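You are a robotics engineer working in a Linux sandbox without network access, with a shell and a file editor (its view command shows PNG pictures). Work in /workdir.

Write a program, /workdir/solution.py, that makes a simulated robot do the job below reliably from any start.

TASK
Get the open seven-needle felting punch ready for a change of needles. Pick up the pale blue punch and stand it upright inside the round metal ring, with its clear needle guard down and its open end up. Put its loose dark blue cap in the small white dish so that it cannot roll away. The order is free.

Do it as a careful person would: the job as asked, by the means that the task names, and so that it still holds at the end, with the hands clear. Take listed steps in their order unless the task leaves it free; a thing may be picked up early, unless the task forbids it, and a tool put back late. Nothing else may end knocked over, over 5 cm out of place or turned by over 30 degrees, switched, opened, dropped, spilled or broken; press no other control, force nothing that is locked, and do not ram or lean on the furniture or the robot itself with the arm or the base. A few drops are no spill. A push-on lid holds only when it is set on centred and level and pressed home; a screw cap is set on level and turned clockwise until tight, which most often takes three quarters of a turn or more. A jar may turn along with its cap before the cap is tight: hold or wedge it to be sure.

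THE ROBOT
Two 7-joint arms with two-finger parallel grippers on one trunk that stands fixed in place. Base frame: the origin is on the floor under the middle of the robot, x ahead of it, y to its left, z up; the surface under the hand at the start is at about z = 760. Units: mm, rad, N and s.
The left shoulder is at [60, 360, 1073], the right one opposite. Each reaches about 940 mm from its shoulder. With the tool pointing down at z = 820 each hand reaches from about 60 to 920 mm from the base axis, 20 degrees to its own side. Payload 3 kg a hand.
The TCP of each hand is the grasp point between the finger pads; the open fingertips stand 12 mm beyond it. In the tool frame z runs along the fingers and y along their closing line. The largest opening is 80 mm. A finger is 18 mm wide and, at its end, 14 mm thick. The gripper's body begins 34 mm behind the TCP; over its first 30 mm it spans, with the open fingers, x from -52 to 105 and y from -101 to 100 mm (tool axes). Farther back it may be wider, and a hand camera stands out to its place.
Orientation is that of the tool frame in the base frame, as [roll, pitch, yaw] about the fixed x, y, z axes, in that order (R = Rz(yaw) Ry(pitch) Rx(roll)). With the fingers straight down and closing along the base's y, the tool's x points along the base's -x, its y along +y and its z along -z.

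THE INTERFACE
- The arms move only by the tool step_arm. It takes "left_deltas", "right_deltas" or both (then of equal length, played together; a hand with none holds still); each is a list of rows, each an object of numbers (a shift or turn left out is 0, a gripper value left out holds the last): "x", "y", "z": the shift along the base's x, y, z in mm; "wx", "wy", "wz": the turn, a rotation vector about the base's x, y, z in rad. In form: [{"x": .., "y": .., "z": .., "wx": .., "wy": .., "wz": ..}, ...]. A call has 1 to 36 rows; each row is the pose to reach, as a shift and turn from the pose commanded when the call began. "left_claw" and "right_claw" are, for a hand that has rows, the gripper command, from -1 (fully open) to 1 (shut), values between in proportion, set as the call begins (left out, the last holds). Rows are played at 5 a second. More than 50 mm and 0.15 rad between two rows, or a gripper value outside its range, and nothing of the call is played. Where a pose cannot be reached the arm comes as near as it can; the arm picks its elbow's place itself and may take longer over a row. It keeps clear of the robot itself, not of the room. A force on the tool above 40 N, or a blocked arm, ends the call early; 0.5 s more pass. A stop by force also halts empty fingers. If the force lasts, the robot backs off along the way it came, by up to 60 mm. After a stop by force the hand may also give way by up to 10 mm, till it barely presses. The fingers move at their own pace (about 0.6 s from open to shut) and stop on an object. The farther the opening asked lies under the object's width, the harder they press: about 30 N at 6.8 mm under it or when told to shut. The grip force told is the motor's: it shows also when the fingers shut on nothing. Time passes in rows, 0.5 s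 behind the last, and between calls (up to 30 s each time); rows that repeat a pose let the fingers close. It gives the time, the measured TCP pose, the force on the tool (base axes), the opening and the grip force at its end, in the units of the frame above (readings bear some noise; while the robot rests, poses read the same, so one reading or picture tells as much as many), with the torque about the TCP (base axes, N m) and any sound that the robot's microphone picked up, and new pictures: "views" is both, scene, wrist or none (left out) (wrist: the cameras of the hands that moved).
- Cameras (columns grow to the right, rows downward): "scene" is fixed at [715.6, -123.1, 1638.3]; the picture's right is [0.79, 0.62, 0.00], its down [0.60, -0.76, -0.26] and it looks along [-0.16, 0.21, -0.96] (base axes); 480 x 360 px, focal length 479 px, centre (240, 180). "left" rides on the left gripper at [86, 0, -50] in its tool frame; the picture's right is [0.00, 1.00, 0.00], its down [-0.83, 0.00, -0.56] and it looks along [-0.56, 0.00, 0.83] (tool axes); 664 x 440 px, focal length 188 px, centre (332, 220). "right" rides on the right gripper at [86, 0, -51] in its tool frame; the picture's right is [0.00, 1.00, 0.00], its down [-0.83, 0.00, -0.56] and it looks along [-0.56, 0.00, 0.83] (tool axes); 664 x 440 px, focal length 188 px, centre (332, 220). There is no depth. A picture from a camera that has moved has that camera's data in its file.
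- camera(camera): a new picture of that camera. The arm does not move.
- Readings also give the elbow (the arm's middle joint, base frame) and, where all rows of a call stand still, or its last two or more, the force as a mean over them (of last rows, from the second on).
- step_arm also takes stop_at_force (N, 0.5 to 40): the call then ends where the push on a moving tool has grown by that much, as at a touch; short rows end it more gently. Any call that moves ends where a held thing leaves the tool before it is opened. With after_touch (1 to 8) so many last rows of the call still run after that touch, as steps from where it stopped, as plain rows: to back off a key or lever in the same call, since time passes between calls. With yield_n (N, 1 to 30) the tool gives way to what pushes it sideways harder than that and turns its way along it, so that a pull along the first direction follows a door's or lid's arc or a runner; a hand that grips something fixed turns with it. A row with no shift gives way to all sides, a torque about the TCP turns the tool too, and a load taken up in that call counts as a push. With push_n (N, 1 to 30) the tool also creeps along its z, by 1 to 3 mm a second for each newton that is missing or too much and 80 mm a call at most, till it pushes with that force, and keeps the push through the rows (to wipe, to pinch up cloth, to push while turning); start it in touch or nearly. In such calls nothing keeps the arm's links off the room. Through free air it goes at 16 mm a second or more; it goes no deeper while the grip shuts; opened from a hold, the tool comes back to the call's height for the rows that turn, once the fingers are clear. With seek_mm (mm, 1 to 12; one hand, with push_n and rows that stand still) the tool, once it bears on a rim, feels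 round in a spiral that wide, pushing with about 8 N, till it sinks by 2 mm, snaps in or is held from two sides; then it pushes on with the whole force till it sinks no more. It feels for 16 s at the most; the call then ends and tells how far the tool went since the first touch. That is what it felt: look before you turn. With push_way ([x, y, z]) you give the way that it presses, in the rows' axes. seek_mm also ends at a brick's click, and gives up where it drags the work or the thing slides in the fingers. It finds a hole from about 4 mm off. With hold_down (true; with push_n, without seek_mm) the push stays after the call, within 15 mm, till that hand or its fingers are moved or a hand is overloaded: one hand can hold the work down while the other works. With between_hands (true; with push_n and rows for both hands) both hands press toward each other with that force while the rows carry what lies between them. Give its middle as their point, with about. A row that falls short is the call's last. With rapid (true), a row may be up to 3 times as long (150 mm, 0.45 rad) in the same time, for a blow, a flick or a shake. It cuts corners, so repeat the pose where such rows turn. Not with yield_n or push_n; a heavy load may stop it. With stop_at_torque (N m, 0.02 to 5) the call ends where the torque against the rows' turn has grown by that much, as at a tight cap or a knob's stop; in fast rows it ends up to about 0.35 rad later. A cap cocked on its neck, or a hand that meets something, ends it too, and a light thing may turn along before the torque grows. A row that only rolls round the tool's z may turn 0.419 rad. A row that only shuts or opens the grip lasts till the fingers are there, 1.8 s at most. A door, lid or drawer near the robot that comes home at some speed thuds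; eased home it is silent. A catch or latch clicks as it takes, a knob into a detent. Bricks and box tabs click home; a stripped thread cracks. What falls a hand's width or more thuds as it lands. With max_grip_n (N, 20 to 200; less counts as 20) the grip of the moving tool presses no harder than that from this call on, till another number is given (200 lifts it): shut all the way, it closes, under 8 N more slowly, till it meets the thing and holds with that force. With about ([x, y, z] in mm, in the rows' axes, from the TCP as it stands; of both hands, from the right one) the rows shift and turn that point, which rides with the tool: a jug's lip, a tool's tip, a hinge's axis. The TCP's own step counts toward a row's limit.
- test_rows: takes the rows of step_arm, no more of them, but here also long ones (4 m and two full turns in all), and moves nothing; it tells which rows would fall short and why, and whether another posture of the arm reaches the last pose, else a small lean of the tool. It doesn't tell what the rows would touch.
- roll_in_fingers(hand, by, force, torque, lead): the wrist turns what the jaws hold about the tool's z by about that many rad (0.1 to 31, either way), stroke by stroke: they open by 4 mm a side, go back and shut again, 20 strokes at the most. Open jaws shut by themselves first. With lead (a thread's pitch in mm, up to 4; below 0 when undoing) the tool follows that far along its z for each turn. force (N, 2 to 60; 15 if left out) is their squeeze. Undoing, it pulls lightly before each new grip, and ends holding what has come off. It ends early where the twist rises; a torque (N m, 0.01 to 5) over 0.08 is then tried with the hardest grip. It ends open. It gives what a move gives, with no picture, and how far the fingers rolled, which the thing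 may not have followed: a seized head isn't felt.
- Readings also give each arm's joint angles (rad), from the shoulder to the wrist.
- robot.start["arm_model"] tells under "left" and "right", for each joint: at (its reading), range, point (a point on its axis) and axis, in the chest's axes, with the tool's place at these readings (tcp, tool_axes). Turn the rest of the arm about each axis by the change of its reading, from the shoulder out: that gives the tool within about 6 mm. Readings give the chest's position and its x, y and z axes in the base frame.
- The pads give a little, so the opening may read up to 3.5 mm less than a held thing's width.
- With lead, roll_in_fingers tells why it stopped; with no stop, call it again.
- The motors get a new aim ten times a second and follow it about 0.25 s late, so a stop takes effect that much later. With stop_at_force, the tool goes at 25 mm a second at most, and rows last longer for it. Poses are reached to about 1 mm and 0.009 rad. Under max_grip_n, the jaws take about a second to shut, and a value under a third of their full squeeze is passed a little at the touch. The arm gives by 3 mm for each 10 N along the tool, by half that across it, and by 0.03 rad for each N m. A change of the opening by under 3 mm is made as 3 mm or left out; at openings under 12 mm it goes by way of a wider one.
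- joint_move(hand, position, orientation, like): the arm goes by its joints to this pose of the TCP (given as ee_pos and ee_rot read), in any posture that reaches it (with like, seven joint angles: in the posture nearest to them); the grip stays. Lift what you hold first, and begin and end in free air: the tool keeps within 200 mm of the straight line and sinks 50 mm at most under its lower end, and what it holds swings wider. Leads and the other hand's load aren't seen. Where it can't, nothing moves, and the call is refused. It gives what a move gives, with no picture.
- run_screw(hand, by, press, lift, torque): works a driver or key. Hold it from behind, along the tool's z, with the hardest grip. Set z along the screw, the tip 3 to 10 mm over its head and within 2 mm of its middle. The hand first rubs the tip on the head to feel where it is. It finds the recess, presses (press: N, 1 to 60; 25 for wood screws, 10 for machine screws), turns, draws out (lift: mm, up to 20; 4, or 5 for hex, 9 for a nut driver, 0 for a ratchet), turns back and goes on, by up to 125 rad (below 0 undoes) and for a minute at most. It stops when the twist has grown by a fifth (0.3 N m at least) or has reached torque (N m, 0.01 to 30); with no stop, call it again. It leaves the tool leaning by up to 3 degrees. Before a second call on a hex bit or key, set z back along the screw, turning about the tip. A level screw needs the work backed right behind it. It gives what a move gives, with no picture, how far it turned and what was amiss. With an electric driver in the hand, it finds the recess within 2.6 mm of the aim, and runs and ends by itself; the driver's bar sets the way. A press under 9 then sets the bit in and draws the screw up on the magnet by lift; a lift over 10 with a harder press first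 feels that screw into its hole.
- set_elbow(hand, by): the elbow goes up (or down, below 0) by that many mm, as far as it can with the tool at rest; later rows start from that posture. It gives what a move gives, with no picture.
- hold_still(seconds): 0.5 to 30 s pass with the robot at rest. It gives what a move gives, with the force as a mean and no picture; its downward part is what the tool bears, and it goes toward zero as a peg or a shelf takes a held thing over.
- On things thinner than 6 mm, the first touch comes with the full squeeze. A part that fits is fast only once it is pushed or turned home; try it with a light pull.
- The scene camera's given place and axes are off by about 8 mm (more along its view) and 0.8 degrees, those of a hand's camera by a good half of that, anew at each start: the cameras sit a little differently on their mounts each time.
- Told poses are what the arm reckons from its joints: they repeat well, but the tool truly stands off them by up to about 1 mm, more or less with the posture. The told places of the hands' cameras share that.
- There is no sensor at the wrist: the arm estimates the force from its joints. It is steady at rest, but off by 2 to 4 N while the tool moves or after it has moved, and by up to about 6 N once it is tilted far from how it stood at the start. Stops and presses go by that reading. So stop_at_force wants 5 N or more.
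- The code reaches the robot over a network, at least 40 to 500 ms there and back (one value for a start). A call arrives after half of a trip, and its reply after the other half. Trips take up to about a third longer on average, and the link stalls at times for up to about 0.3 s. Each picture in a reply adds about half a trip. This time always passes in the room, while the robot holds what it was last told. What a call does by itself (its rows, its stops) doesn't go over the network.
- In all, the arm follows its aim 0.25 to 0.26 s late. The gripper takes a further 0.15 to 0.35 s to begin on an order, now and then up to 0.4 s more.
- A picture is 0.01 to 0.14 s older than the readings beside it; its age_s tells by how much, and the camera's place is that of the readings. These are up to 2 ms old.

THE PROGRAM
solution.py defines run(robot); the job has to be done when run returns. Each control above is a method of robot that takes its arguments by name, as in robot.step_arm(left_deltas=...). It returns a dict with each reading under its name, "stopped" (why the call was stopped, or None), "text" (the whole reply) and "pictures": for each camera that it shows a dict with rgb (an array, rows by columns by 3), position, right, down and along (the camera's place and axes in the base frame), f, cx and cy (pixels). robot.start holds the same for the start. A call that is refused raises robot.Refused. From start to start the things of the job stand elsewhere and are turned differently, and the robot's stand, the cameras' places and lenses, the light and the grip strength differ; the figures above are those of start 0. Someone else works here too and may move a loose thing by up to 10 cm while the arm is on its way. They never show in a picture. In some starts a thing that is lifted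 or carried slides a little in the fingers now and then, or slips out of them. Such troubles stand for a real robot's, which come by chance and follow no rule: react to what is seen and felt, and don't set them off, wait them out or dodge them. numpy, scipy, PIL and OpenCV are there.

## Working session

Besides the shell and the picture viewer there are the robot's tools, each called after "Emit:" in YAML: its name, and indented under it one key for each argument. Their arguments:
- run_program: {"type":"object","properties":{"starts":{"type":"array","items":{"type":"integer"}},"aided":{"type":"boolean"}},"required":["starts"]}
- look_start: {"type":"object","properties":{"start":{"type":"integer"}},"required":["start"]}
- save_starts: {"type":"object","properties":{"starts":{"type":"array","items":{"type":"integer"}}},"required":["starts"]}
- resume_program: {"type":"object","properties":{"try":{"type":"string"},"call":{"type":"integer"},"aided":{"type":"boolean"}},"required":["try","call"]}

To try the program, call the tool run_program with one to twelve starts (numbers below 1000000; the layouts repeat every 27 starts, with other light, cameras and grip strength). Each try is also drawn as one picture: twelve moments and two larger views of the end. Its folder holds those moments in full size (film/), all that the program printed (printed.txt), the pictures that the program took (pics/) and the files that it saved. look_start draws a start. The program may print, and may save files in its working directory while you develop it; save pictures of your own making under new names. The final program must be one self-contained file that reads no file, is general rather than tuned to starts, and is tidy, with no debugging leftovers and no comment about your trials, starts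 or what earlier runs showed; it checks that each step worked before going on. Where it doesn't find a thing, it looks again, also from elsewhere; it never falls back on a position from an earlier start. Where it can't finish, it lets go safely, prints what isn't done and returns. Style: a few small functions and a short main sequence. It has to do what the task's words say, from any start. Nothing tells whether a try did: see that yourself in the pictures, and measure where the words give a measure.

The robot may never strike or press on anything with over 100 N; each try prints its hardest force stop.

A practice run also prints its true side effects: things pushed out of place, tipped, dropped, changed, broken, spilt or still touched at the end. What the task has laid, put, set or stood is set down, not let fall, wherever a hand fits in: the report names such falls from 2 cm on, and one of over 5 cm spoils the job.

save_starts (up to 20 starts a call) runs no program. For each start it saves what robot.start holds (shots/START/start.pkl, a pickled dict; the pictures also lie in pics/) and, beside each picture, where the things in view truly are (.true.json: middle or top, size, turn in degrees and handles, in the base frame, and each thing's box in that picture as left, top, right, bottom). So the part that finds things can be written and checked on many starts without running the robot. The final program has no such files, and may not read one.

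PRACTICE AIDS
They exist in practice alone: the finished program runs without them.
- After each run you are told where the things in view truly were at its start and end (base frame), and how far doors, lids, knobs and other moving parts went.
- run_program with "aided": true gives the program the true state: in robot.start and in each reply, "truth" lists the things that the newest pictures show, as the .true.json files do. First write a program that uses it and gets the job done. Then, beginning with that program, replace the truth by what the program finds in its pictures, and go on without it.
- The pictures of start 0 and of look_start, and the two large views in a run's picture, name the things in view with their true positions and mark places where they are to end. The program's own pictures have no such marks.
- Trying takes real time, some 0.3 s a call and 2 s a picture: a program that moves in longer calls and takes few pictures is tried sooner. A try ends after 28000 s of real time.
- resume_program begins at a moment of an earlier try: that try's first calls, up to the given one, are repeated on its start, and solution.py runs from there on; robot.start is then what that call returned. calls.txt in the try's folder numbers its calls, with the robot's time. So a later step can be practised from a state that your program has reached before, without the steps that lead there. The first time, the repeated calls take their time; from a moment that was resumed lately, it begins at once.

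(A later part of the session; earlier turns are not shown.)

Emit:
run_program:
  starts: [8]
  aided: true

```text
start 8: the program ran to its end; ended at 300 s after 359 calls; force stops 0; side effects: none; picture: runs/007_start8/film.png
truly, at the start (base frame, mm): seven-needle felting punch middle [844.0, -31.0, 786.0], turned 36.0 degrees; round felting mould top [507.0, 217.0, 759.0], turned -108.0 degrees; punch cap middle [789.0, -177.0, 775.0], turned -85.0 degrees; sorting dish middle [628.0, -405.0, 772.0], turned 82.0 degrees; round felting mould middle [507.0, 217.0, 769.0], turned -108.0 degrees; clear needle guard middle [818.0, 5.0, 786.0], slid to -0.0 (shut 0.0, open 22.0); guard lock collar middle [826.0, -5.0, 786.0], turned to -0.0 degrees (shut 0.0, open 60.0); yellow wool tuft middle [821.0, 380.0, 769.0]; lilac wool tuft middle [767.0, 450.0, 771.0]; white foam block middle [827.0, -303.0, 770.0]; felting pad middle [883.0, -34.0, 766.0]; square shade card middle [924.0, 12.0, 772.0], its own corners [[861.0, 14.0, 772.0], [926.0, -50.0, 772.0], [986.0, 10.0, 772.0], [921.0, 74.0, 772.0]], 100% lying open; brown wool tuft middle [891.0, 417.0, 771.0]
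truly, at the end (base frame, mm): seven-needle felting punch middle [844.0, -31.0, 786.0], turned 36.0 degrees; round felting mould top [507.0, 217.0, 759.0], turned -108.0 degrees; punch cap middle [629.0, -405.0, 778.0], turned -94.0 degrees; sorting dish middle [628.0, -405.0, 772.0], turned 82.0 degrees; round felting mould middle [507.0, 217.0, 769.0], turned -108.0 degrees; lilac wool tuft middle [767.0, 450.0, 771.0]
truly, parts that move: clear needle guard slides from 0 (shut) to 22 (open) mm: -0 at the start, -0 to -0 on the way, -0 at the end; guard lock collar turns from 0 (shut) to 60 (open) degrees: -0 at the start, -0 to -0 on the way, -0 at the end; kitchen scale tare button slides from 0 (shut) to 2 (open) mm: -0 at the start, -0 to -0 on the way, -0 at the end
Setback: the punch is out of reach
Setback: the punch is out of reach
Setback: the punch is out of reach
Setback: the punch is out of reach
Setback: the punch is out of reach
Setback: the punch is out of reach
Setback: the punch is out of reach
cap True punch False
```

```bash
cd /workdir; cat dev/p1_vision.py
```

```text
"""Put the felting punch's cap in the white dish and stand the punch in the metal ring.

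Units are mm, rad and N, in the robot's base frame.
"""
from collections import namedtuple

import cv2
import numpy as np
from scipy.optimize import least_squares
from scipy.spatial.transform import Rotation

TABLE = 760.0
UP = np.array([0.0, 0.0, 1.0])
SIDES = {"left": 1, "right": -1}
WORKSPACE = ((280.0, -620.0), (1040.0, 620.0))  # corners of the area that is searched

# Blue parts: profile as (place along the axis, radius), the levels of blueness at which an
# outline is tried, and the range of greenness. Both colours count from the table's own.
# The punch's axis points to its guard, the cap's to its dome.
Solid = namedtuple("Solid", "name profile blue green width opening grip_force")
PUNCH = Solid("punch", ((-28, 11.8), (-17.5, 14.3), (27, 14.0), (35, 12.8)),
              (0.22, 0.34, 0.48, 0.56), (-0.14, 0.04), width=27.5, opening=48.0, grip_force=35)
CAP = Solid("cap", ((-20.5, 14.7), (2, 15.4), (8, 14.7), (13, 12.3), (17, 8.3), (20, 2.5)),
            (0.62, 0.85), (-1.0, -0.10), width=29.5, opening=39.0, grip_force=24)
GUARD_TIP = 61.0  # from the middle of the punch's body
GUARD_PROFILE = ((35, 9.3), (GUARD_TIP, 9.3))

Vessel = namedtuple("Vessel", "name radius height blue")
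RING = Vessel("ring", 26.3, 18.0, (-0.35, 0.18))
DISH = Vessel("dish", 52.0, 24.0, (0.15, 0.55))

Lie = namedtuple("Lie", "middle axis misfit")  # how a solid lies or stands; misfit in pixels

TRAVEL_HEIGHT = TABLE + 145  # of an empty hand
HOVER = 60.0  # above a grip, for the last look
CLEARANCE = 40.0  # between the table and a carried thing
CARRY_PACE = 28.0
SLANT = 0.35  # of the grip in which the punch is stood up
CAP_GRIPS = (13.5, 13.5, 0.0, -13.5)  # places along the cap to try, one attempt after the other
LOOKOUTS = ((640, 200, 1020, -0.5), (430, 150, 1020, 0.0), (620, 420, 1020, 0.2), (560, 60, 1080, 0.0))

ANGLES = np.linspace(0, 2 * np.pi, 32, endpoint=False)
COMPASS = np.c_[np.cos(ANGLES), np.sin(ANGLES)]


class Setback(Exception):
    """A step did not work; the job has to be looked at afresh."""


def direction(yaw):
    return np.array([np.cos(yaw), np.sin(yaw), 0.0])


def unit(vector):
    return vector / np.linalg.norm(vector)


def wrap(angle):
    return (angle + np.pi) % (2 * np.pi) - np.pi


def around(place, reach):
    """Corners of the square that extends so far from the place."""
    return place[:2] - reach, place[:2] + reach


def bearing(vector):
    return np.arctan2(vector[1], vector[0])


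def gap(a, b):
    """Distance between two places as seen from above."""
    return np.hypot(a[0] - b[0], a[1] - b[1])


def blur(image, sigma):
    return cv2.GaussianBlur(image, (0, 0), sigma)


# ---------------------------------------------------------------- pictures

def colours(rgb):
    """Blueness, greenness and brightness of each pixel, on a log scale."""
    r, g, b = np.log(blur(rgb.astype(np.float32), 0.7) + 6).transpose(2, 0, 1)
    return np.dstack([b - r, g - (r + b) / 2, (r + g + b) / 3])


def wood_colour(rgb):
    pixels = colours(rgb)[:260].reshape(-1, 3)
    warm = pixels[:, 0] < np.percentile(pixels[:, 0], 80)
    return np.median(pixels[warm], axis=0)


class Camera:
    """Where a picture was taken from; mount is the camera's shift and turn off its told place."""

    def __init__(self, picture, mount):
        axes = np.c_[picture["right"], picture["down"], picture["along"]]
        self.place = picture["position"] + axes @ mount[:3]
        self.axes = axes @ Rotation.from_rotvec(mount[3:]).as_matrix()
        self.f, self.centre = picture["f"], np.array([picture["cx"], picture["cy"]]) - 0.5

    def project(self, points):
        local = (points - self.place) @ self.axes
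        return self.centre + self.f * local[..., :2] / np.maximum(local[..., 2:], 1e-3)

    def on_level(self, pixels, z):
        flat = (pixels - self.centre) / self.f
        rays = np.concatenate([flat, np.ones_like(flat[..., :1])], axis=-1) @ self.axes.T
        return self.place + rays * (z - self.place[2]) / np.minimum(rays[..., 2:], -1e-3)


class View(Camera):
    """A hand camera's picture, its colours counted from those of the table."""

    def __init__(self, picture, mount, wood):
        super().__init__(picture, mount)
        self.colours = colours(picture["rgb"]) - wood

    def from_above(self, places, z):
        """Colours on the level z at a grid of places, and where the picture shows that level."""
        u, v = self.project(np.dstack([places, np.full(places.shape[:2], z)])).astype(np.float32).transpose(2, 0, 1)
        height, width = self.colours.shape[:2]
        fingers = (v > 262) & (abs(u - self.centre[0]) > 45) & (abs(u - self.centre[0]) < 215)
        shown = (u > 2) & (u < width - 3) & (v > 2) & (v < 0.83 * height) & ~fingers
        return cv2.remap(self.colours, u, v, cv2.INTER_CUBIC, borderMode=cv2.BORDER_REPLICATE), shown


def grid(low, high, step):
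    return np.dstack(np.meshgrid(np.arange(low[0], high[0], step), np.arange(low[1], high[1], step), indexing="ij"))


def grain(view, places):
    """The table's fine texture at these places, and where bare wood is seen."""
    plan, shown = view.from_above(places, TABLE)
    wooden = (abs(plan[..., 0]) < 0.22) & (abs(plan[..., 1]) < 0.1)
    return blur(plan[..., 2], 1.0) - blur(plan[..., 2], 5.0), shown & wooden


def match_grain(first, second, places, reach, half=22):
    """Pixels of two views that show the same patches of the table (places: a 1 mm grid)."""
    (grain_a, wood_a), (grain_b, wood_b) = grain(first, places), grain(second, places)
    found, edge = [], half + reach
    for i in range(edge, places.shape[0] - edge, 28):
        for j in range(edge, places.shape[1] - edge, 28):
            patch = np.s_[i - half:i + half + 1, j - half:j + half + 1]
            if (wood_a[patch] & wood_b[patch]).mean() > 0.98:
                window = grain_b[i - edge:i + edge + 1, j - edge:j + edge + 1]
                score = cv2.matchTemplate(window, grain_a[patch], cv2.TM_CCOEFF_NORMED)
                if score.max() > 0.6:
                    found.append([[*places[i, j], TABLE], [*(places[i, j] + peak(score) - reach), TABLE]])
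    found = np.reshape(found, (-1, 2, 3))
    return first.project(found[:, 0]), second.project(found[:, 1])


def peak(score):
    """Row and column of the highest score, to a fraction of a cell."""
    i, j = np.unravel_index(score.argmax(), score.shape)
    padded = np.pad(score, 1, mode="reflect")
    lines = padded[i:i + 3, j + 1], padded[i + 1, j:j + 3]
    return np.array([i, j]) + [(c - a) / (2 * (2 * b - a - c) + 1e-9) for a, b, c in lines]


def fit_mount(pictures, wood, places):
    """The camera's offset on its mount that makes the table's grain agree in all pictures."""
    mount, spread = np.zeros(6), np.array([5, 5, 5, 0.008, 0.008, 0.008])
    for reach, tolerance in ((28, 3.0), (6, 0.7)):
        views = [View(picture, mount, wood) for picture in pictures]
        pairs = [(i, i - 1, *match_grain(views[i], views[i - 1], places, reach)) for i in range(len(views))]

        def errors(trial):
            cameras = [Camera(picture, trial) for picture in pictures]
            apart = [cameras[i].on_level(a, TABLE) - cameras[j].on_level(b, TABLE) for i, j, a, b in pairs]
            return np.r_[np.vstack(apart)[:, :2].ravel(), trial / spread]

        fit = least_squares(errors, mount, loss="cauchy", f_scale=tolerance, x_scale=spread)
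        mount = fit.x
    return mount if (abs(fit.fun) < 1).sum() > 60 else None


def bare_table(views, places):
    """Where two of the views show the same wood at the table's level (places: a 1 mm grid)."""
    grains = [grain(view, places) for view in views]
    bare = np.zeros(places.shape[:2], bool)
    for (a, wood_a), (b, wood_b) in zip(grains, grains[1:] + grains[:1]):
        agreement = blur(a * b, 10) / np.sqrt(blur(a * a, 10) * blur(b * b, 10) + 1e-12)
        bare |= wood_a & wood_b & (agreement > 0.25)
    return cv2.morphologyEx(bare.astype(np.uint8), cv2.MORPH_CLOSE, np.ones((9, 9), np.uint8))


# ---------------------------------------------------------------- finding the ring and the dish

def roundness(plan, shown, radius, step):
    """For each cell, how well the edges around it run along a circle of this radius (-1 to 1)."""
    smooth = blur(plan[..., 2], 0.8)
    slope = np.gradient(smooth, axis=0) + 1j * np.gradient(smooth, axis=1)
    edges = (shown * slope ** 2 / (abs(slope) ** 2 + 0.025 ** 2)).astype(np.complex64)
    cells = np.arange(-int(radius / step) - 4, int(radius / step) + 5)
    offset = cells[:, None] + 1j * cells[None, :]
    band = np.exp(-0.5 * ((abs(offset) - radius / step) / 1.1) ** 2)
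    kernel = (band / band.sum() * np.exp(2j * np.angle(offset))).astype(np.complex64)
    return sum(cv2.filter2D(part(edges).copy(), -1, part(kernel).copy(), borderType=cv2.BORDER_CONSTANT)
               for part in (np.real, np.imag))


def band_mean(mask, inner, outer, step):
    """For each cell, the share of the mask in the band between two radii around it."""
    cells = np.arange(-int(outer / step), int(outer / step) + 1) * step
    distance = np.hypot(cells[:, None], cells[None, :])
    band = ((distance >= inner) & (distance <= outer)).astype(np.float32)
    return cv2.filter2D(mask.astype(np.float32), -1, band / band.sum(), borderType=cv2.BORDER_CONSTANT)


def vessel_score(view, vessel, places, step):
    """For each place, how much the view looks as if the vessel stood there."""
    top, shown = view.from_above(places, TABLE + vessel.height)
    score = roundness(top, shown, vessel.radius, step)
    if vessel is RING:  # its foot shows as a second circle of the same size
        score = 0.8 * score + 0.4 * roundness(*view.from_above(places, TABLE), vessel.radius, step)
    coloured = shown & (top[..., 0] > vessel.blue[0]) & (top[..., 0] < vessel.blue[1]) & (abs(top[..., 1]) < 0.1)
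    return score * band_mean(coloured, 0.6 * vessel.radius, 0.9 * vessel.radius, step)


def spot_vessel(view, vessel, corners=WORKSPACE):
    """The middle of the vessel's foot, or None if the view does not show it between the corners."""
    step = 2.0 if corners is WORKSPACE else 1.5
    places = grid(*corners, step)
    score = vessel_score(view, vessel, places, step)
    return np.r_[places[0, 0] + step * peak(score), TABLE] if score.max() > 0.5 else None


# ---------------------------------------------------------------- finding the punch and the cap

def outlines(view, solid):
    """Blobs of the solid's colour, each as how far it extends in every compass direction."""
    blue, green = view.colours[..., 0].copy(), view.colours[..., 1]
    small, large = np.ones((3, 3), np.uint8), np.ones((7, 7), np.uint8)
    inner_side = blue > (cv2.dilate(blue, large) + cv2.erode(blue, large)) / 2
    for level in solid.blue:
        core = ((blue > level) & (green > solid.green[0]) & (green < solid.green[1])).astype(np.uint8)
        core = cv2.morphologyEx(cv2.medianBlur(core, 3), cv2.MORPH_CLOSE, small)
        mask = cv2.erode(core, small) | (cv2.dilate(core, small) & inner_side)
        for contour in cv2.findContours(mask, cv2.RETR_EXTERNAL, cv2.CHAIN_APPROX_SIMPLE)[0]:
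            area = cv2.contourArea(contour)
            if area > 30 and area > 0.65 * cv2.contourArea(cv2.convexHull(contour)):
                yield (contour[:, 0] @ COMPASS.T).max(axis=0) + 0.3


def outline_of(view, solid, middle, axis):
    """The outline that the solid's blue part would have in this view."""
    across = unit(np.cross(axis, middle - view.place))
    spokes = COMPASS @ [across, np.cross(axis, across)]

    def extents(profile):
        along, radius = np.array(profile).T[:, :, None, None]
        return view.project(middle + along * axis + radius * spokes) @ COMPASS.T

    blue = extents(solid.profile)
    if solid is PUNCH:  # the guard hides the far side of the collar
        behind_guard = (blue < extents(GUARD_PROFILE).max(axis=(0, 1))).all(axis=2)
        blue[behind_guard & (spokes @ (view.place - middle) < 0)] = -np.inf
    return blue.max(axis=(0, 1))


def outline_middle(outline):
    return 2 * outline @ COMPASS / len(COMPASS)


def fit_solid(sights, solid, guess, across=None, give=(100, 100, 6, 1, 0.03)):
    """The lie near the guess that best explains the outlines of (view, outline) pairs.

    give tells how freely it may shift along x, y and z, swing towards across, and tip about it.
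    """
    if across is None:
        across = direction(bearing(guess.axis) + np.pi / 2)
    turns = np.array([across, np.cross(guess.axis, across)])
    give = np.r_[give, 0.2]

    def placed(change):
        return guess.middle + change[:3], unit(guess.axis + change[3:5] @ turns)

    def errors(change):
        off = [outline_of(view, solid, *placed(change)) + change[5] - seen for view, seen in sights]
        return np.r_[np.concatenate(off), change / give]

    fit = least_squares(errors, np.zeros(6), loss="soft_l1", f_scale=0.8, x_scale=[1, 1, 1, 0.03, 0.03, 1],
                        ftol=1e-3, max_nfev=20)
    return Lie(*placed(fit.x), np.sqrt(2 * fit.cost / (len(COMPASS) * len(sights))))


def rough_lies(view, solid, outline):
    """Ways in which the solid could lie or stand to show about this outline, likeliest first."""
    pixel = outline_middle(outline)
    standing = (GUARD_TIP, -UP) if solid is PUNCH else (20.5, UP)
    lies = []
    for height, axis in [(18.0, direction(yaw)) for yaw in ANGLES[::2]] + [standing]:
        middle = view.on_level(pixel, TABLE + height)
        off = outline_of(view, solid, middle, axis) - outline
        lies.append(Lie(middle, axis, np.sqrt(np.mean((off - COMPASS @ outline_middle(off)) ** 2))))
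    return sorted(lies, key=lambda lie: lie.misfit)


def guard_evidence(view, lie):
    """How much a stripe of other colour, as the guard makes, shows ahead of the punch's body."""
    across = unit(np.cross(lie.axis, lie.middle - view.place))
    points = lie.middle + np.arange(46.0, 60.0)[:, None, None] * lie.axis + np.arange(-16.0, 17.0)[:, None] * across
    u, v = view.project(points).astype(np.float32).transpose(2, 0, 1)
    stripe = cv2.remap(view.colours, u, v, cv2.INTER_LINEAR, borderMode=cv2.BORDER_REPLICATE).mean(axis=0)
    steps = np.median(stripe[9:-9], axis=0) - [stripe[:4].mean(axis=0), stripe[-4:].mean(axis=0)]
    return min(np.linalg.norm(steps * [3, 3, 1], axis=1).min(), 0.6)


def spot_solid(view, solid, corners=WORKSPACE):
    """How the solid lies in one view and the outline that it shows, or None."""
    best, least_doubt = None, np.inf
    for outline in outlines(view, solid):
        place = view.on_level(outline_middle(outline), TABLE + 18)[:2]
        if (place < corners[0]).any() or (place > corners[1]).any():
            continue
        for guess in rough_lies(view, solid, outline)[:5]:
            if guess.misfit < 0.25 * outline.mean():
                lie = fit_solid([(view, outline)], solid, guess)
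                doubt = lie.misfit / (0.5 + 0.025 * outline.mean())
                support = guard_evidence(view, lie) if solid is PUNCH and not stands(lie) else 0.0
                if doubt < 1 and doubt - 0.5 * support < least_doubt:
                    best, least_doubt = (lie, outline), doubt - 0.5 * support
    return best


def stands(lie):
    return abs(lie.axis[2]) > 0.95
```

```bash
cd /workdir; cat dev/p2_job.py; cat dev/p3_debug.py; cat dev/build.sh
```

```text
# ---------------------------------------------------------------- the hands
# A pose is (x, y, z, yaw, lean, roll). With all angles at 0 the fingers point down and the
# camera, behind them, faces along x. A lean above 0 tips the fingers forward, away from it.

def pose_at(place, yaw, lean=0.0, roll=0.0):
    return np.r_[place, yaw, lean, roll]


def shifted(pose, shift):
    return pose + np.r_[shift, 0, 0, 0]


def at_height(pose, z):
    return shifted(pose, (z - pose[2]) * UP)


def tool_axes(pose):
    return Rotation.from_euler("ZYX", pose[3:] * [1, -1, 1]).as_matrix() * [-1, 1, -1]


class Hand:
    """One arm with its gripper and camera."""

    def __init__(self, robot, name):
        self.robot, self.name, self.side = robot, name, SIDES[name]
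        self.shoulder = np.array([60.0, 360.0 * self.side, 1073.0])
        self.rest = pose_at([470, 330 * self.side, 1080], -0.4 * self.side)
        self.mount, self.wood = np.zeros(6), None
        self.taken_at = None  # the pose in which the held thing was gripped
        self.pose = np.zeros(6)
        self.note(robot.start, 0.0)
        self.posture = robot.start[name + "_joint angles"]

    def note(self, reply, yaw):
        """Take over a reply's readings; of the equivalent yaws, the one nearest to the given."""
        axes = Rotation.from_euler("xyz", reply[self.name + "_ee_rot"]).as_matrix()
        angles = Rotation.from_matrix(axes * [-1, 1, -1]).as_euler("ZYX") * [1, -1, 1]
        self.pose = pose_at(reply[self.name + "_ee_pos"], yaw + wrap(angles[0] - yaw), *angles[1:])
        self.width = reply[self.name + "_width"]

    def outward(self, place):
        return bearing(place[:3] - self.shoulder)

    def wrist_yaw(self, place, yaw):
        """The equivalent of this yaw that lies in the wrist's range when the hand is at the place."""
        middle = self.outward(place) - 0.785 * self.side
        return middle + wrap(yaw - middle)

    def rows(self, poses):
        back = tool_axes(self.pose).T
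        steps = [np.r_[(pose - self.pose)[:3], Rotation.from_matrix(tool_axes(pose) @ back).as_rotvec()]
                 for pose in poses]
        return {self.name + "_deltas": [dict(zip(("x", "y", "z", "wx", "wy", "wz"), step.tolist())) for step in steps]}

    def can_reach(self, *poses):
        """Whether the arm can go through these poses, one after the other."""
        path = [self.pose]
        for pose in poses:
            count = 1 + int(np.linalg.norm((pose - path[-1])[3:]) / 0.6)
            path.extend(np.linspace(path[-1], pose, count + 1)[1:])
        reply = self.robot.test_rows(**self.rows(path[1:]))
        return not any("short" in key for key in reply)

    def play(self, poses, **options):
        reply = self.robot.step_arm(**self.rows(poses), **options)
        self.note(reply, poses[-1][3])
        if self.taken_at is not None and self.width < 18:
            self.taken_at = None
            raise Setback("what was held has slipped out")
        return reply["stopped"]

    def move(self, goal, pace=45.0):
        """Go straight to the goal, starting and ending gently; pace is the most mm in a row."""
        change = goal - self.pose
        count = 2 + int(1.6 * max(np.linalg.norm(change[:3]) / pace, np.linalg.norm(change[3:]) / 0.125))
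        shares = (1 - np.cos(np.linspace(0, np.pi, count + 1)[1:])) / 2
        for part in np.array_split(self.pose + np.outer(np.r_[shares, 1], change), 1 + count // 24):
            stopped = self.play(part)
            if stopped:
                raise Setback(stopped)
        if np.linalg.norm((self.pose - goal)[:3]) > 6:
            raise Setback(f"the {self.name} arm fell short")

    def feel(self, goal, pace, force):
        """Go straight to the goal until something is touched; returns the mm left to go."""
        count = int(np.clip(np.linalg.norm((goal - self.pose)[:3]) / pace, 1, 35))
        self.play([*np.linspace(self.pose, goal, count + 1)[1:], goal], stop_at_force=force)
        return np.linalg.norm((goal - self.pose)[:3])

    def travel(self, goal):
        """Bring the empty hand to the goal over everything on the table."""
        if self.pose[2] < TRAVEL_HEIGHT - 10:
            self.move(at_height(self.pose, TRAVEL_HEIGHT), 30)
        self.move(at_height(goal, max(goal[2], TRAVEL_HEIGHT)))
        if goal[2] < TRAVEL_HEIGHT:
            self.move(goal, 30)

    def set_fingers(self, width, **options):
        self.play([self.pose] * 5, **{self.name + "_claw": 1 - width / 40}, **options)

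    def grip(self, solid):
        self.set_fingers(0, max_grip_n=solid.grip_force)
        if abs(self.width - solid.width) > 4:
            raise Setback(f"the fingers did not close on the {solid.name}")
        self.taken_at = self.pose

    def release(self, width):
        self.taken_at = None
        self.set_fingers(width)

    def picture(self):
        picture = self.robot.camera(camera=self.name)["pictures"][self.name]
        if self.wood is None:
            self.wood = wood_colour(picture["rgb"])
        return picture

    def look(self):
        return View(self.picture(), self.mount, self.wood)

    def park(self):
        if np.linalg.norm((self.pose - self.rest)[:3]) > 10:
            self.travel(self.rest)
        if self.width < 75:
            self.set_fingers(80)


# ---------------------------------------------------------------- looking around

def survey(hand):
    """Calibrate the hand's camera on the table's grain; returns a 1 mm grid and its bare part."""
    for y in (200, 320, 100):
        middle = np.array([570, y * hand.side, TABLE + 170])
        places = grid(*around(middle, 270), 1.0)
        hand.park()
        pictures = [hand.picture()]
        for yaw in (-0.9, 0.9):
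            hand.travel(pose_at(middle, yaw * hand.side))
            pictures.append(hand.picture())
        mount = fit_mount(pictures, hand.wood, places)
        if mount is not None:
            hand.mount = mount
            hand.park()
            return places, bare_table([View(picture, mount, hand.wood) for picture in pictures], places)
    raise Setback(f"the {hand.name} camera could not be calibrated")


def spot(view, thing, corners=WORKSPACE):
    """Where the view shows the thing, or None."""
    if isinstance(thing, Vessel):
        return spot_vessel(view, thing, corners)
    found = spot_solid(view, thing, corners)
    return found and found[0].middle


def search(hands, thing):
    """Roughly where the thing is, from the hands' rests or else from other lookouts."""
    for lookout in (None, *LOOKOUTS):
        for hand in hands:
            if lookout is not None:
                hand.travel(pose_at(lookout[:3], lookout[3]) * [1, hand.side, 1, hand.side, 1, 1])
            place = spot(hand.look(), thing)
            hand.park()
            if place is not None:
                return place
    raise Setback(f"the {thing.name} is nowhere to be seen")


def look_over(hand, place, height=135.0):
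    """A view of the place from as nearly above as the arm reaches."""
    yaw = hand.outward(place)
    beyond = min(45.0, 765.0 - gap(place, hand.shoulder))
    hand.travel(pose_at(np.r_[place[:2], TABLE + 15 + height] + beyond * direction(yaw), yaw))
    return hand.look()


def inspect(hand, solid, place):
    """A close look at the solid near the place: its lie and the (view, outline) behind it."""
    for height in (135.0, 135.0, 190.0):
        view = look_over(hand, place, height)
        found = spot_solid(view, solid, around(place, 150))
        if found and gap(found[0].middle, place) < 40:
            return found[0], (view, found[1])
        place = found[0].middle if found else place
    raise Setback(f"the {solid.name} is not where it was seen")


def sight_vessel(hand, vessel, place, viewpoint):
    """With a thing in hand, find the vessel near the place from the pose viewpoint(place)."""
    for _ in range(3):
        pose = viewpoint(place)
        for rise in (0, 100, 200):
            hand.move(shifted(pose, rise * UP), CARRY_PACE)
            found = spot_vessel(hand.look(), vessel, around(place, 180))
            if found is not None:
                break
        else:
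            break
        if rise == 0 and gap(found, place) < 25:
            return found
        place = found
    raise Setback(f"the {vessel.name} is not where it was seen")


# ---------------------------------------------------------------- picking up and setting down

def grip_pose(hand, lie, style, along=0.0):
    """The pose that grips across the lie's axis, so far along it from its middle.

    style is (facing, lean, roll): facing is 1 or -1 to face with or against the axis, and the
    lean counts from square to the axis. For a standing thing, facing is the yaw itself.
    """
    facing, lean, roll = style
    if stands(lie):
        pose = pose_at(lie.middle + along * lie.axis, facing, lean, roll)
    else:
        yaw = hand.wrist_yaw(lie.middle, bearing(facing * lie.axis))
        pose = pose_at(lie.middle + along * lie.axis, yaw, lean + np.arcsin(facing * lie.axis[2]), roll)
    return shifted(pose, -2.5 * tool_axes(pose)[:, 2])


def reachable_style(hand, lie):
    """The most upright grip that the arm reaches with some length to spare, or None."""
    outward = hand.outward(lie.middle)
    if stands(lie):
        return outward, 0.0, 0.0
    ahead = lie.axis @ direction(outward)
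    aside = np.cross(lie.axis, direction(outward))[2]
    for effort in np.arange(0.0, 0.71, 0.1):
        for facing in sorted((1, -1), key=lambda sign: -sign * ahead):
            style = facing, effort * np.sign(facing * ahead), min(effort, 0.15) * facing * aside
            pose = grip_pose(hand, lie, style)
            if hand.can_reach(shifted(pose, HOVER * UP), shifted(pose, 8 * direction(outward))):
                return style
    return None


def reach_round(hand, solid, lie, sight, style, along=0.0):
    """Bring the open fingers round the solid after a second look from just above it."""
    hand.set_fingers(solid.opening)
    hand.travel(shifted(grip_pose(hand, lie, style, along), HOVER * UP))
    view = hand.look()
    found = spot_solid(view, solid, around(lie.middle, 30))
    if found:
        lie = fit_solid([sight, (view, found[1])], solid, lie)
    if not found or lie.misfit > 1.1:
        raise Setback(f"the {solid.name} has moved")
    pose = grip_pose(hand, lie, style, along)
    hand.move(shifted(pose, 35 * UP), 20)
    short = hand.feel(pose, 4, 7)
    if short > 6:
        raise Setback(f"something is in the fingers' way at the {solid.name}")
    if short > 1.8:
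        hand.move(shifted(hand.pose, UP))
    return lie


def set_down(hand, pose, opening):
    """Lower the held thing to about the pose until it rests, and let go."""
    short = hand.feel(shifted(pose, 6 * UP), 4, 7)
    if short > 14:
        raise Setback("something is in the way underneath")
    if short < 2:
        hand.feel(shifted(pose, -12 * UP), 0.7, 5)
    hand.release(opening)
    hand.move(shifted(hand.pose, HOVER * UP), 15)


def back_off(hand):
    """Return whatever is held to where it was taken from, and park the hand."""
    if hand.taken_at is not None:
        height = max(hand.pose[2], TABLE + GUARD_TIP + CLEARANCE)
        hand.move(at_height(hand.pose, height), CARRY_PACE)
        hand.move(at_height(hand.taken_at, height), CARRY_PACE)
        set_down(hand, hand.taken_at, hand.width + 12)
    elif hand.width < 36:
        hand.release(42)
    hand.park()


# ---------------------------------------------------------------- the cap

def take_cap(hand, lie, sight, along):
    """Grip the cap by an end, draw it clear of its neighbours, and grip it again in the middle."""
    style = reachable_style(hand, lie)
    if style is None:
        raise Setback("the cap is out of reach")
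    along = 0.0 if stands(lie) else along
    lie = reach_round(hand, CAP, lie, sight, style, along)
    free = hand.pose
    hand.grip(CAP)
    if along:
        hand.move(shifted(free, 1.1 * along * lie.axis + UP), 4)
        hand.release(CAP.opening)
        hand.move(free, 5)
        hand.grip(CAP)


def put_cap_in_dish(hands, attempt):
    """Returns whether the cap was found lying in the dish; otherwise it is put there."""
    place, dish = search(hands, CAP), search(hands, DISH)
    hand = min(hands, key=lambda hand: max(gap(place, hand.shoulder), gap(dish, hand.shoulder)))
    lie, sight = inspect(hand, CAP, place)
    if gap(lie.middle, dish) < DISH.radius:
        dish = spot_vessel(sight[0], DISH, around(lie.middle, 120))
        if dish is None:
            raise Setback("the dish is not where it was seen")
        if gap(lie.middle, dish) < DISH.radius - 15:
            return True
    take_cap(hand, lie, sight, CAP_GRIPS[attempt % len(CAP_GRIPS)])
    lean = hand.pose[4]
    height = TABLE + 18 + CLEARANCE
    hand.move(at_height(hand.pose, height), 15)

    def over(place, beyond, lean):
        yaw = hand.outward(place)
        return pose_at(np.r_[place[:2], height] + beyond * direction(yaw), yaw, lean)

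    dish = sight_vessel(hand, DISH, dish, lambda place: over(place, 70, -0.35))
    pose = over(dish, 0, min(lean, 0.2))
    hand.move(pose, CARRY_PACE)
    set_down(hand, at_height(pose, TABLE + (26.5 if stands(lie) else 21.5)), CAP.opening)
    return False


# ---------------------------------------------------------------- the punch

def free_place(hands, table, vessels):
    """A place on the bare table, clear of the vessels, that the hands reach with ease."""
    places, bare = table
    room = cv2.distanceTransform(np.pad(bare, 1), cv2.DIST_L2, 5)[1:-1, 1:-1]
    for vessel, place in vessels:
        room = np.minimum(room, np.linalg.norm(places - place[:2], axis=2) - vessel.radius)
    score = np.minimum(room, 125.0)
    for hand in hands:
        reach = np.linalg.norm(places - hand.shoulder[:2], axis=2)
        score = score - 0.05 * abs(reach - 560) - np.maximum(abs(reach - 570) - 120, 0)
    best = np.unravel_index(score.argmax(), score.shape)
    if room[best] < 70:
        raise Setback("there is no free place to lay the punch down")
    return np.r_[places[best], TABLE]


def lay_out_punch(hands, stander, place, table, vessels):
    """Move the punch to a free place where the stander can grip it at a slant; returns the place."""
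    for hand in sorted(hands, key=lambda hand: hand is not stander):
        lie, sight = inspect(hand, PUNCH, place)
        style = reachable_style(hand, lie)
        if style is not None:
            break
        hand.park()
    else:
        raise Setback("the punch is out of reach")
    goal = free_place({hand, stander}, table, vessels)
    reach_round(hand, PUNCH, lie, sight, style)
    hand.grip(PUNCH)
    axis = direction(stander.outward(goal) + 1.3 * stander.side)
    pose = grip_pose(hand, Lie(goal + PUNCH.width / 2 * UP, axis, 0), (*style[:2], 0.0))
    height = max(pose[2] + CLEARANCE, hand.pose[2] + 20)
    hand.move(at_height(hand.pose, height), 15)
    hand.move(at_height(pose, height), CARRY_PACE)
    set_down(hand, pose, PUNCH.opening)
    if hand is not stander:
        hand.park()
    return goal


def punch_in_fingers(hand, expected):
    """How the punch sits in the fingers, in the tool's axes, judged from its outline."""
    view, axes, place = hand.look(), tool_axes(hand.pose), hand.pose[:3]
    guesses = [Lie(place + axes @ expected.middle, axes @ Rotation.from_euler("y", turn).apply(expected.axis), 0)
               for turn in (0.0, -0.2, 0.2)]
    usual = outline_of(view, PUNCH, *guesses[0][:2])
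    fits = [fit_solid([(view, outline)], PUNCH, guess, axes[:, 1], (8, 8, 8, 0.02, 0.15))
            for outline in outlines(view, PUNCH) if abs(outline - usual).max() < 40 for guess in guesses]
    best = min(fits, key=lambda fit: fit.misfit, default=None)
    if best is None or best.misfit > 1.3:
        raise Setback("the punch does not sit in the fingers as it should")
    return Lie(axes.T @ (best.middle - place), axes.T @ best.axis, best.misfit)


def upright_pose(held, tip, yaw):
    """The pose in which the held punch is upright with its guard's tip at the given place."""
    pose = pose_at(tip, yaw, np.arctan2(held.axis[2], -held.axis[0]) - np.pi / 2)
    return shifted(pose, -tool_axes(pose) @ (held.middle + GUARD_TIP * held.axis))


def ring_viewpoint(held, ring, yaw):
    return upright_pose(held, ring + 115 * direction(yaw) + CLEARANCE * UP, yaw)


def standing_yaw(hand, held, ring, dish):
    """A yaw for standing the punch that the arm can reach and that keeps the hand off the dish."""
    usual = np.clip(1.75 + (gap(ring, hand.shoulder) - 550) / 500, 1.5, 2.25)
    for turn in (0.0, 0.25, -0.25, 0.5, -0.5, -0.8, -1.1):
        yaw = hand.outward(ring) + (usual + turn) * hand.side
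        under_hand = [ring + back * direction(yaw) for back in (50, 80, 110)]
        if min(gap(place, dish) for place in under_hand) < DISH.radius + 25:
            continue
        down = upright_pose(held, ring, yaw)
        if hand.can_reach(ring_viewpoint(held, ring, yaw), shifted(down, CLEARANCE * UP), down,
                          shifted(down, 50 * direction(yaw))):
            return yaw
    raise Setback("the ring is out of reach")


def take_punch_at_a_slant(hand, lie, sight):
    """Grip the punch so that the hand clears the table both as it lies and as it stands."""
    yaw = hand.outward(lie.middle) + 1.8 * hand.side
    style = (yaw, SLANT - np.pi / 2, 0.0) if stands(lie) else (1, SLANT, 0.0)
    if not hand.can_reach(shifted(grip_pose(hand, lie, style), HOVER * UP), grip_pose(hand, lie, style)):
        raise Setback("the punch cannot be gripped at a slant where it is")
    lie = reach_round(hand, PUNCH, lie, sight, style)
    hand.grip(PUNCH)
    axes = tool_axes(hand.pose)
    axis = -UP if stands(lie) else direction(hand.pose[3])
    return Lie(axes.T @ (lie.middle - hand.pose[:3]) * [1, 0, 1], axes.T @ axis, 0)


def stand_in_ring(hand, held, ring, dish):
    """Swing the held punch upright, carry it to the ring and stand it there."""
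    hand.move(shifted(hand.pose, CLEARANCE * UP), 15)
    hand.move(upright_pose(held, np.r_[hand.pose[:2], TABLE + CLEARANCE], hand.pose[3]), CARRY_PACE)
    yaw = standing_yaw(hand, held, ring, dish)
    ring = sight_vessel(hand, RING, ring, lambda place: ring_viewpoint(held, place, yaw))
    hand.move(upright_pose(held, ring + CLEARANCE * UP, yaw), 15)
    held = punch_in_fingers(hand, held)
    hand.move(upright_pose(held, ring + 25 * UP, yaw), 15)
    if hand.feel(upright_pose(held, ring + 4 * UP, yaw), 3, 7) > 5:
        raise Setback("something is in the way in the ring")
    held = punch_in_fingers(hand, held)
    hand.feel(upright_pose(held, ring - UP, yaw), 0.5, 5)
    hand.release(70)
    hand.move(shifted(hand.pose, 45 * direction(yaw) + 15 * UP), 10)


def put_punch_in_ring(hands, tables):
    """Returns whether the punch was found standing in the ring; otherwise it is stood there."""
    place, ring = search(hands, PUNCH), search(hands, RING)
    hand = min(hands, key=lambda hand: gap(ring, hand.shoulder) - 250 * (hand.name == "left"))
    dish = search(hands, DISH)
    lie, sight = inspect(hand, PUNCH, place)
    if stands(lie):
        ring = spot_vessel(sight[0], RING, around(ring, 120))
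        if ring is not None and gap(lie.middle, ring) < RING.radius - 10:
            return True
    else:
        place = lay_out_punch(hands, hand, lie.middle, tables[hand], [(RING, ring), (DISH, dish)])
        lie, sight = inspect(hand, PUNCH, place)
    stand_in_ring(hand, take_punch_at_a_slant(hand, lie, sight), ring, dish)
    return False


# ---------------------------------------------------------------- the job

def persist(hands, step, attempts=7):
    """Repeat the step until it finds its work done; returns whether it did."""
    for attempt in range(attempts):
        try:
            if step(attempt):
                return True
        except Setback as setback:
            print("Setback:", setback)
        finally:
            for hand in hands:
                back_off(hand)
    return False


def run(robot):
    hands = [Hand(robot, name) for name in SIDES]
    for hand in hands:
        hand.park()
    tables = {hand: survey(hand) for hand in hands}
    cap_done = persist(hands, lambda attempt: put_cap_in_dish(hands, attempt))
    punch_done = persist(hands, lambda attempt: put_punch_in_ring(hands, tables))
    print("cap", cap_done, "punch", punch_done)


import pickle, sys, traceback
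np.set_printoptions(precision=1, suppress=True, linewidth=170)
LOG = []; TRUTH = {}; LINES = []
NAMES = {'punch': 'seven-needle felting punch', 'cap': 'punch cap', 'ring': 'round felting mould', 'dish': 'sorting dish'}
def say(*a): LINES.append(' '.join(str(x) for x in a))
print = say
class Spy:
    def __init__(s, robot): s.robot = robot; s.start = robot.start; s.Refused = robot.Refused; s.time = 0; s.n = 0
    def __getattr__(s, name):
        def call(**k):
            r = getattr(s.robot, name)(**k); s.n += 1; s.time = r.get('time_s', s.time)
            who = '/'.join(f.name for f in traceback.extract_stack()[:-1][-5:] if f.name not in ('play', 'picture', 'call', 'look', 'wrapped', '<lambda>', 'persist', 'run'))
            if name == 'camera':
                now = {}
                for t in r.get('truth', []):
                    for key, full in NAMES.items():
                        if t['name'] == full and 'centre' in t: now[key] = t
                    if t['name'] == 'clear needle guard': now['guard'] = t
                for key, t in now.items():
                    if key in ('ring', 'dish') and key in TRUTH and gap(t['centre'], TRUTH[key]['centre']) > 3: say('  !!', key, 'moved', TRUTH[key]['centre'], t['centre'])
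                TRUTH.update(now); h = [h for h in HANDS if h.name == k['camera']][0]
                pic = dict(r['pictures'][k['camera']]); pic['rgb'] = cv2.imencode('.png', pic['rgb'])[1]
                LOG.append(dict(n=s.n, who=who, hand=h.name, pic=pic, mount=h.mount, wood=h.wood, pose=h.pose, held=h.taken_at is not None, truth=now, width=h.width))
            elif name == 'test_rows':
                bad = [v for kk, v in r.items() if 'short' in kk]
                say(f'{s.n} test', who, str(bad)[:110] if bad else 'ok')
            else:
                h = 'left' if 'left_deltas' in k or k.get('hand') == 'left' else 'right'
                say(f'{s.n} t{s.time:.0f}', h[0], who[-42:], np.round(r[h + '_ee_pos']), 'q', np.array(r[h + '_joint angles']), 'w', r[h + '_width'], 'Fz', r[h + '_ft_force'][2], ('STOP ' + r['stopped'][:150]) if r['stopped'] else '', r.get('sound', ''))
            return r
        return call
def show(x):
    if isinstance(x, Lie): return f'Lie({x.middle} {x.axis*100} m{x.misfit:.2f})'
    if isinstance(x, tuple) and len(x) and isinstance(x[0], Lie): return show(x[0])
    return str(x)
def watch(name, which):
    f = globals()[name]
    def wrapped(*a, **k):
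        r = f(*a, **k); key = which(a); t = TRUTH.get(key)
        extra = ''
        if name == 'punch_in_fingers':
            h = a[0]; ax = tool_axes(h.pose); extra = f'gamma {np.degrees(np.arctan2(r.axis[2], -r.axis[0])):.1f} lean {np.degrees(h.pose[4]):.1f} world {h.pose[:3] + ax @ r.middle}'
        say('   =', name, key, show(r), extra, '| true', t and (t['centre'], t.get('yaw'), t.get('tilt')))
        return r
    globals()[name] = wrapped
for _n in ('search', 'inspect', 'sight_vessel', 'reach_round'): watch(_n, lambda a: a[1].name)
watch('punch_in_fingers', lambda a: 'punch'); watch('free_place', lambda a: None)
HANDS = []; _init = Hand.__init__
def _init2(s, *a): _init(s, *a); HANDS.append(s)
Hand.__init__ = _init2
_run = run
def run(robot):
    spy = Spy(robot)
    try: _run(spy)
    except Exception: say(traceback.format_exc())
    finally:
        pickle.dump(LOG, open('log.pkl', 'wb')); open('trace.txt', 'w').write('\n'.join(LINES) + '\n')
        sys.stdout.write('\n'.join(l[:200] for l in LINES if l.startswith(('Setback', 'Trace', '  !!', 'cap', 'Done', 'Not'))) + '\n')
cd /workdir; if [ "$1" = final ]; then cat dev/p1_vision.py dev/p2_job.py > solution.py; else cat dev/p1_vision.py dev/p2_job.py dev/p3_debug.py > solution.py; fi; python3 -c "import solution"
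```

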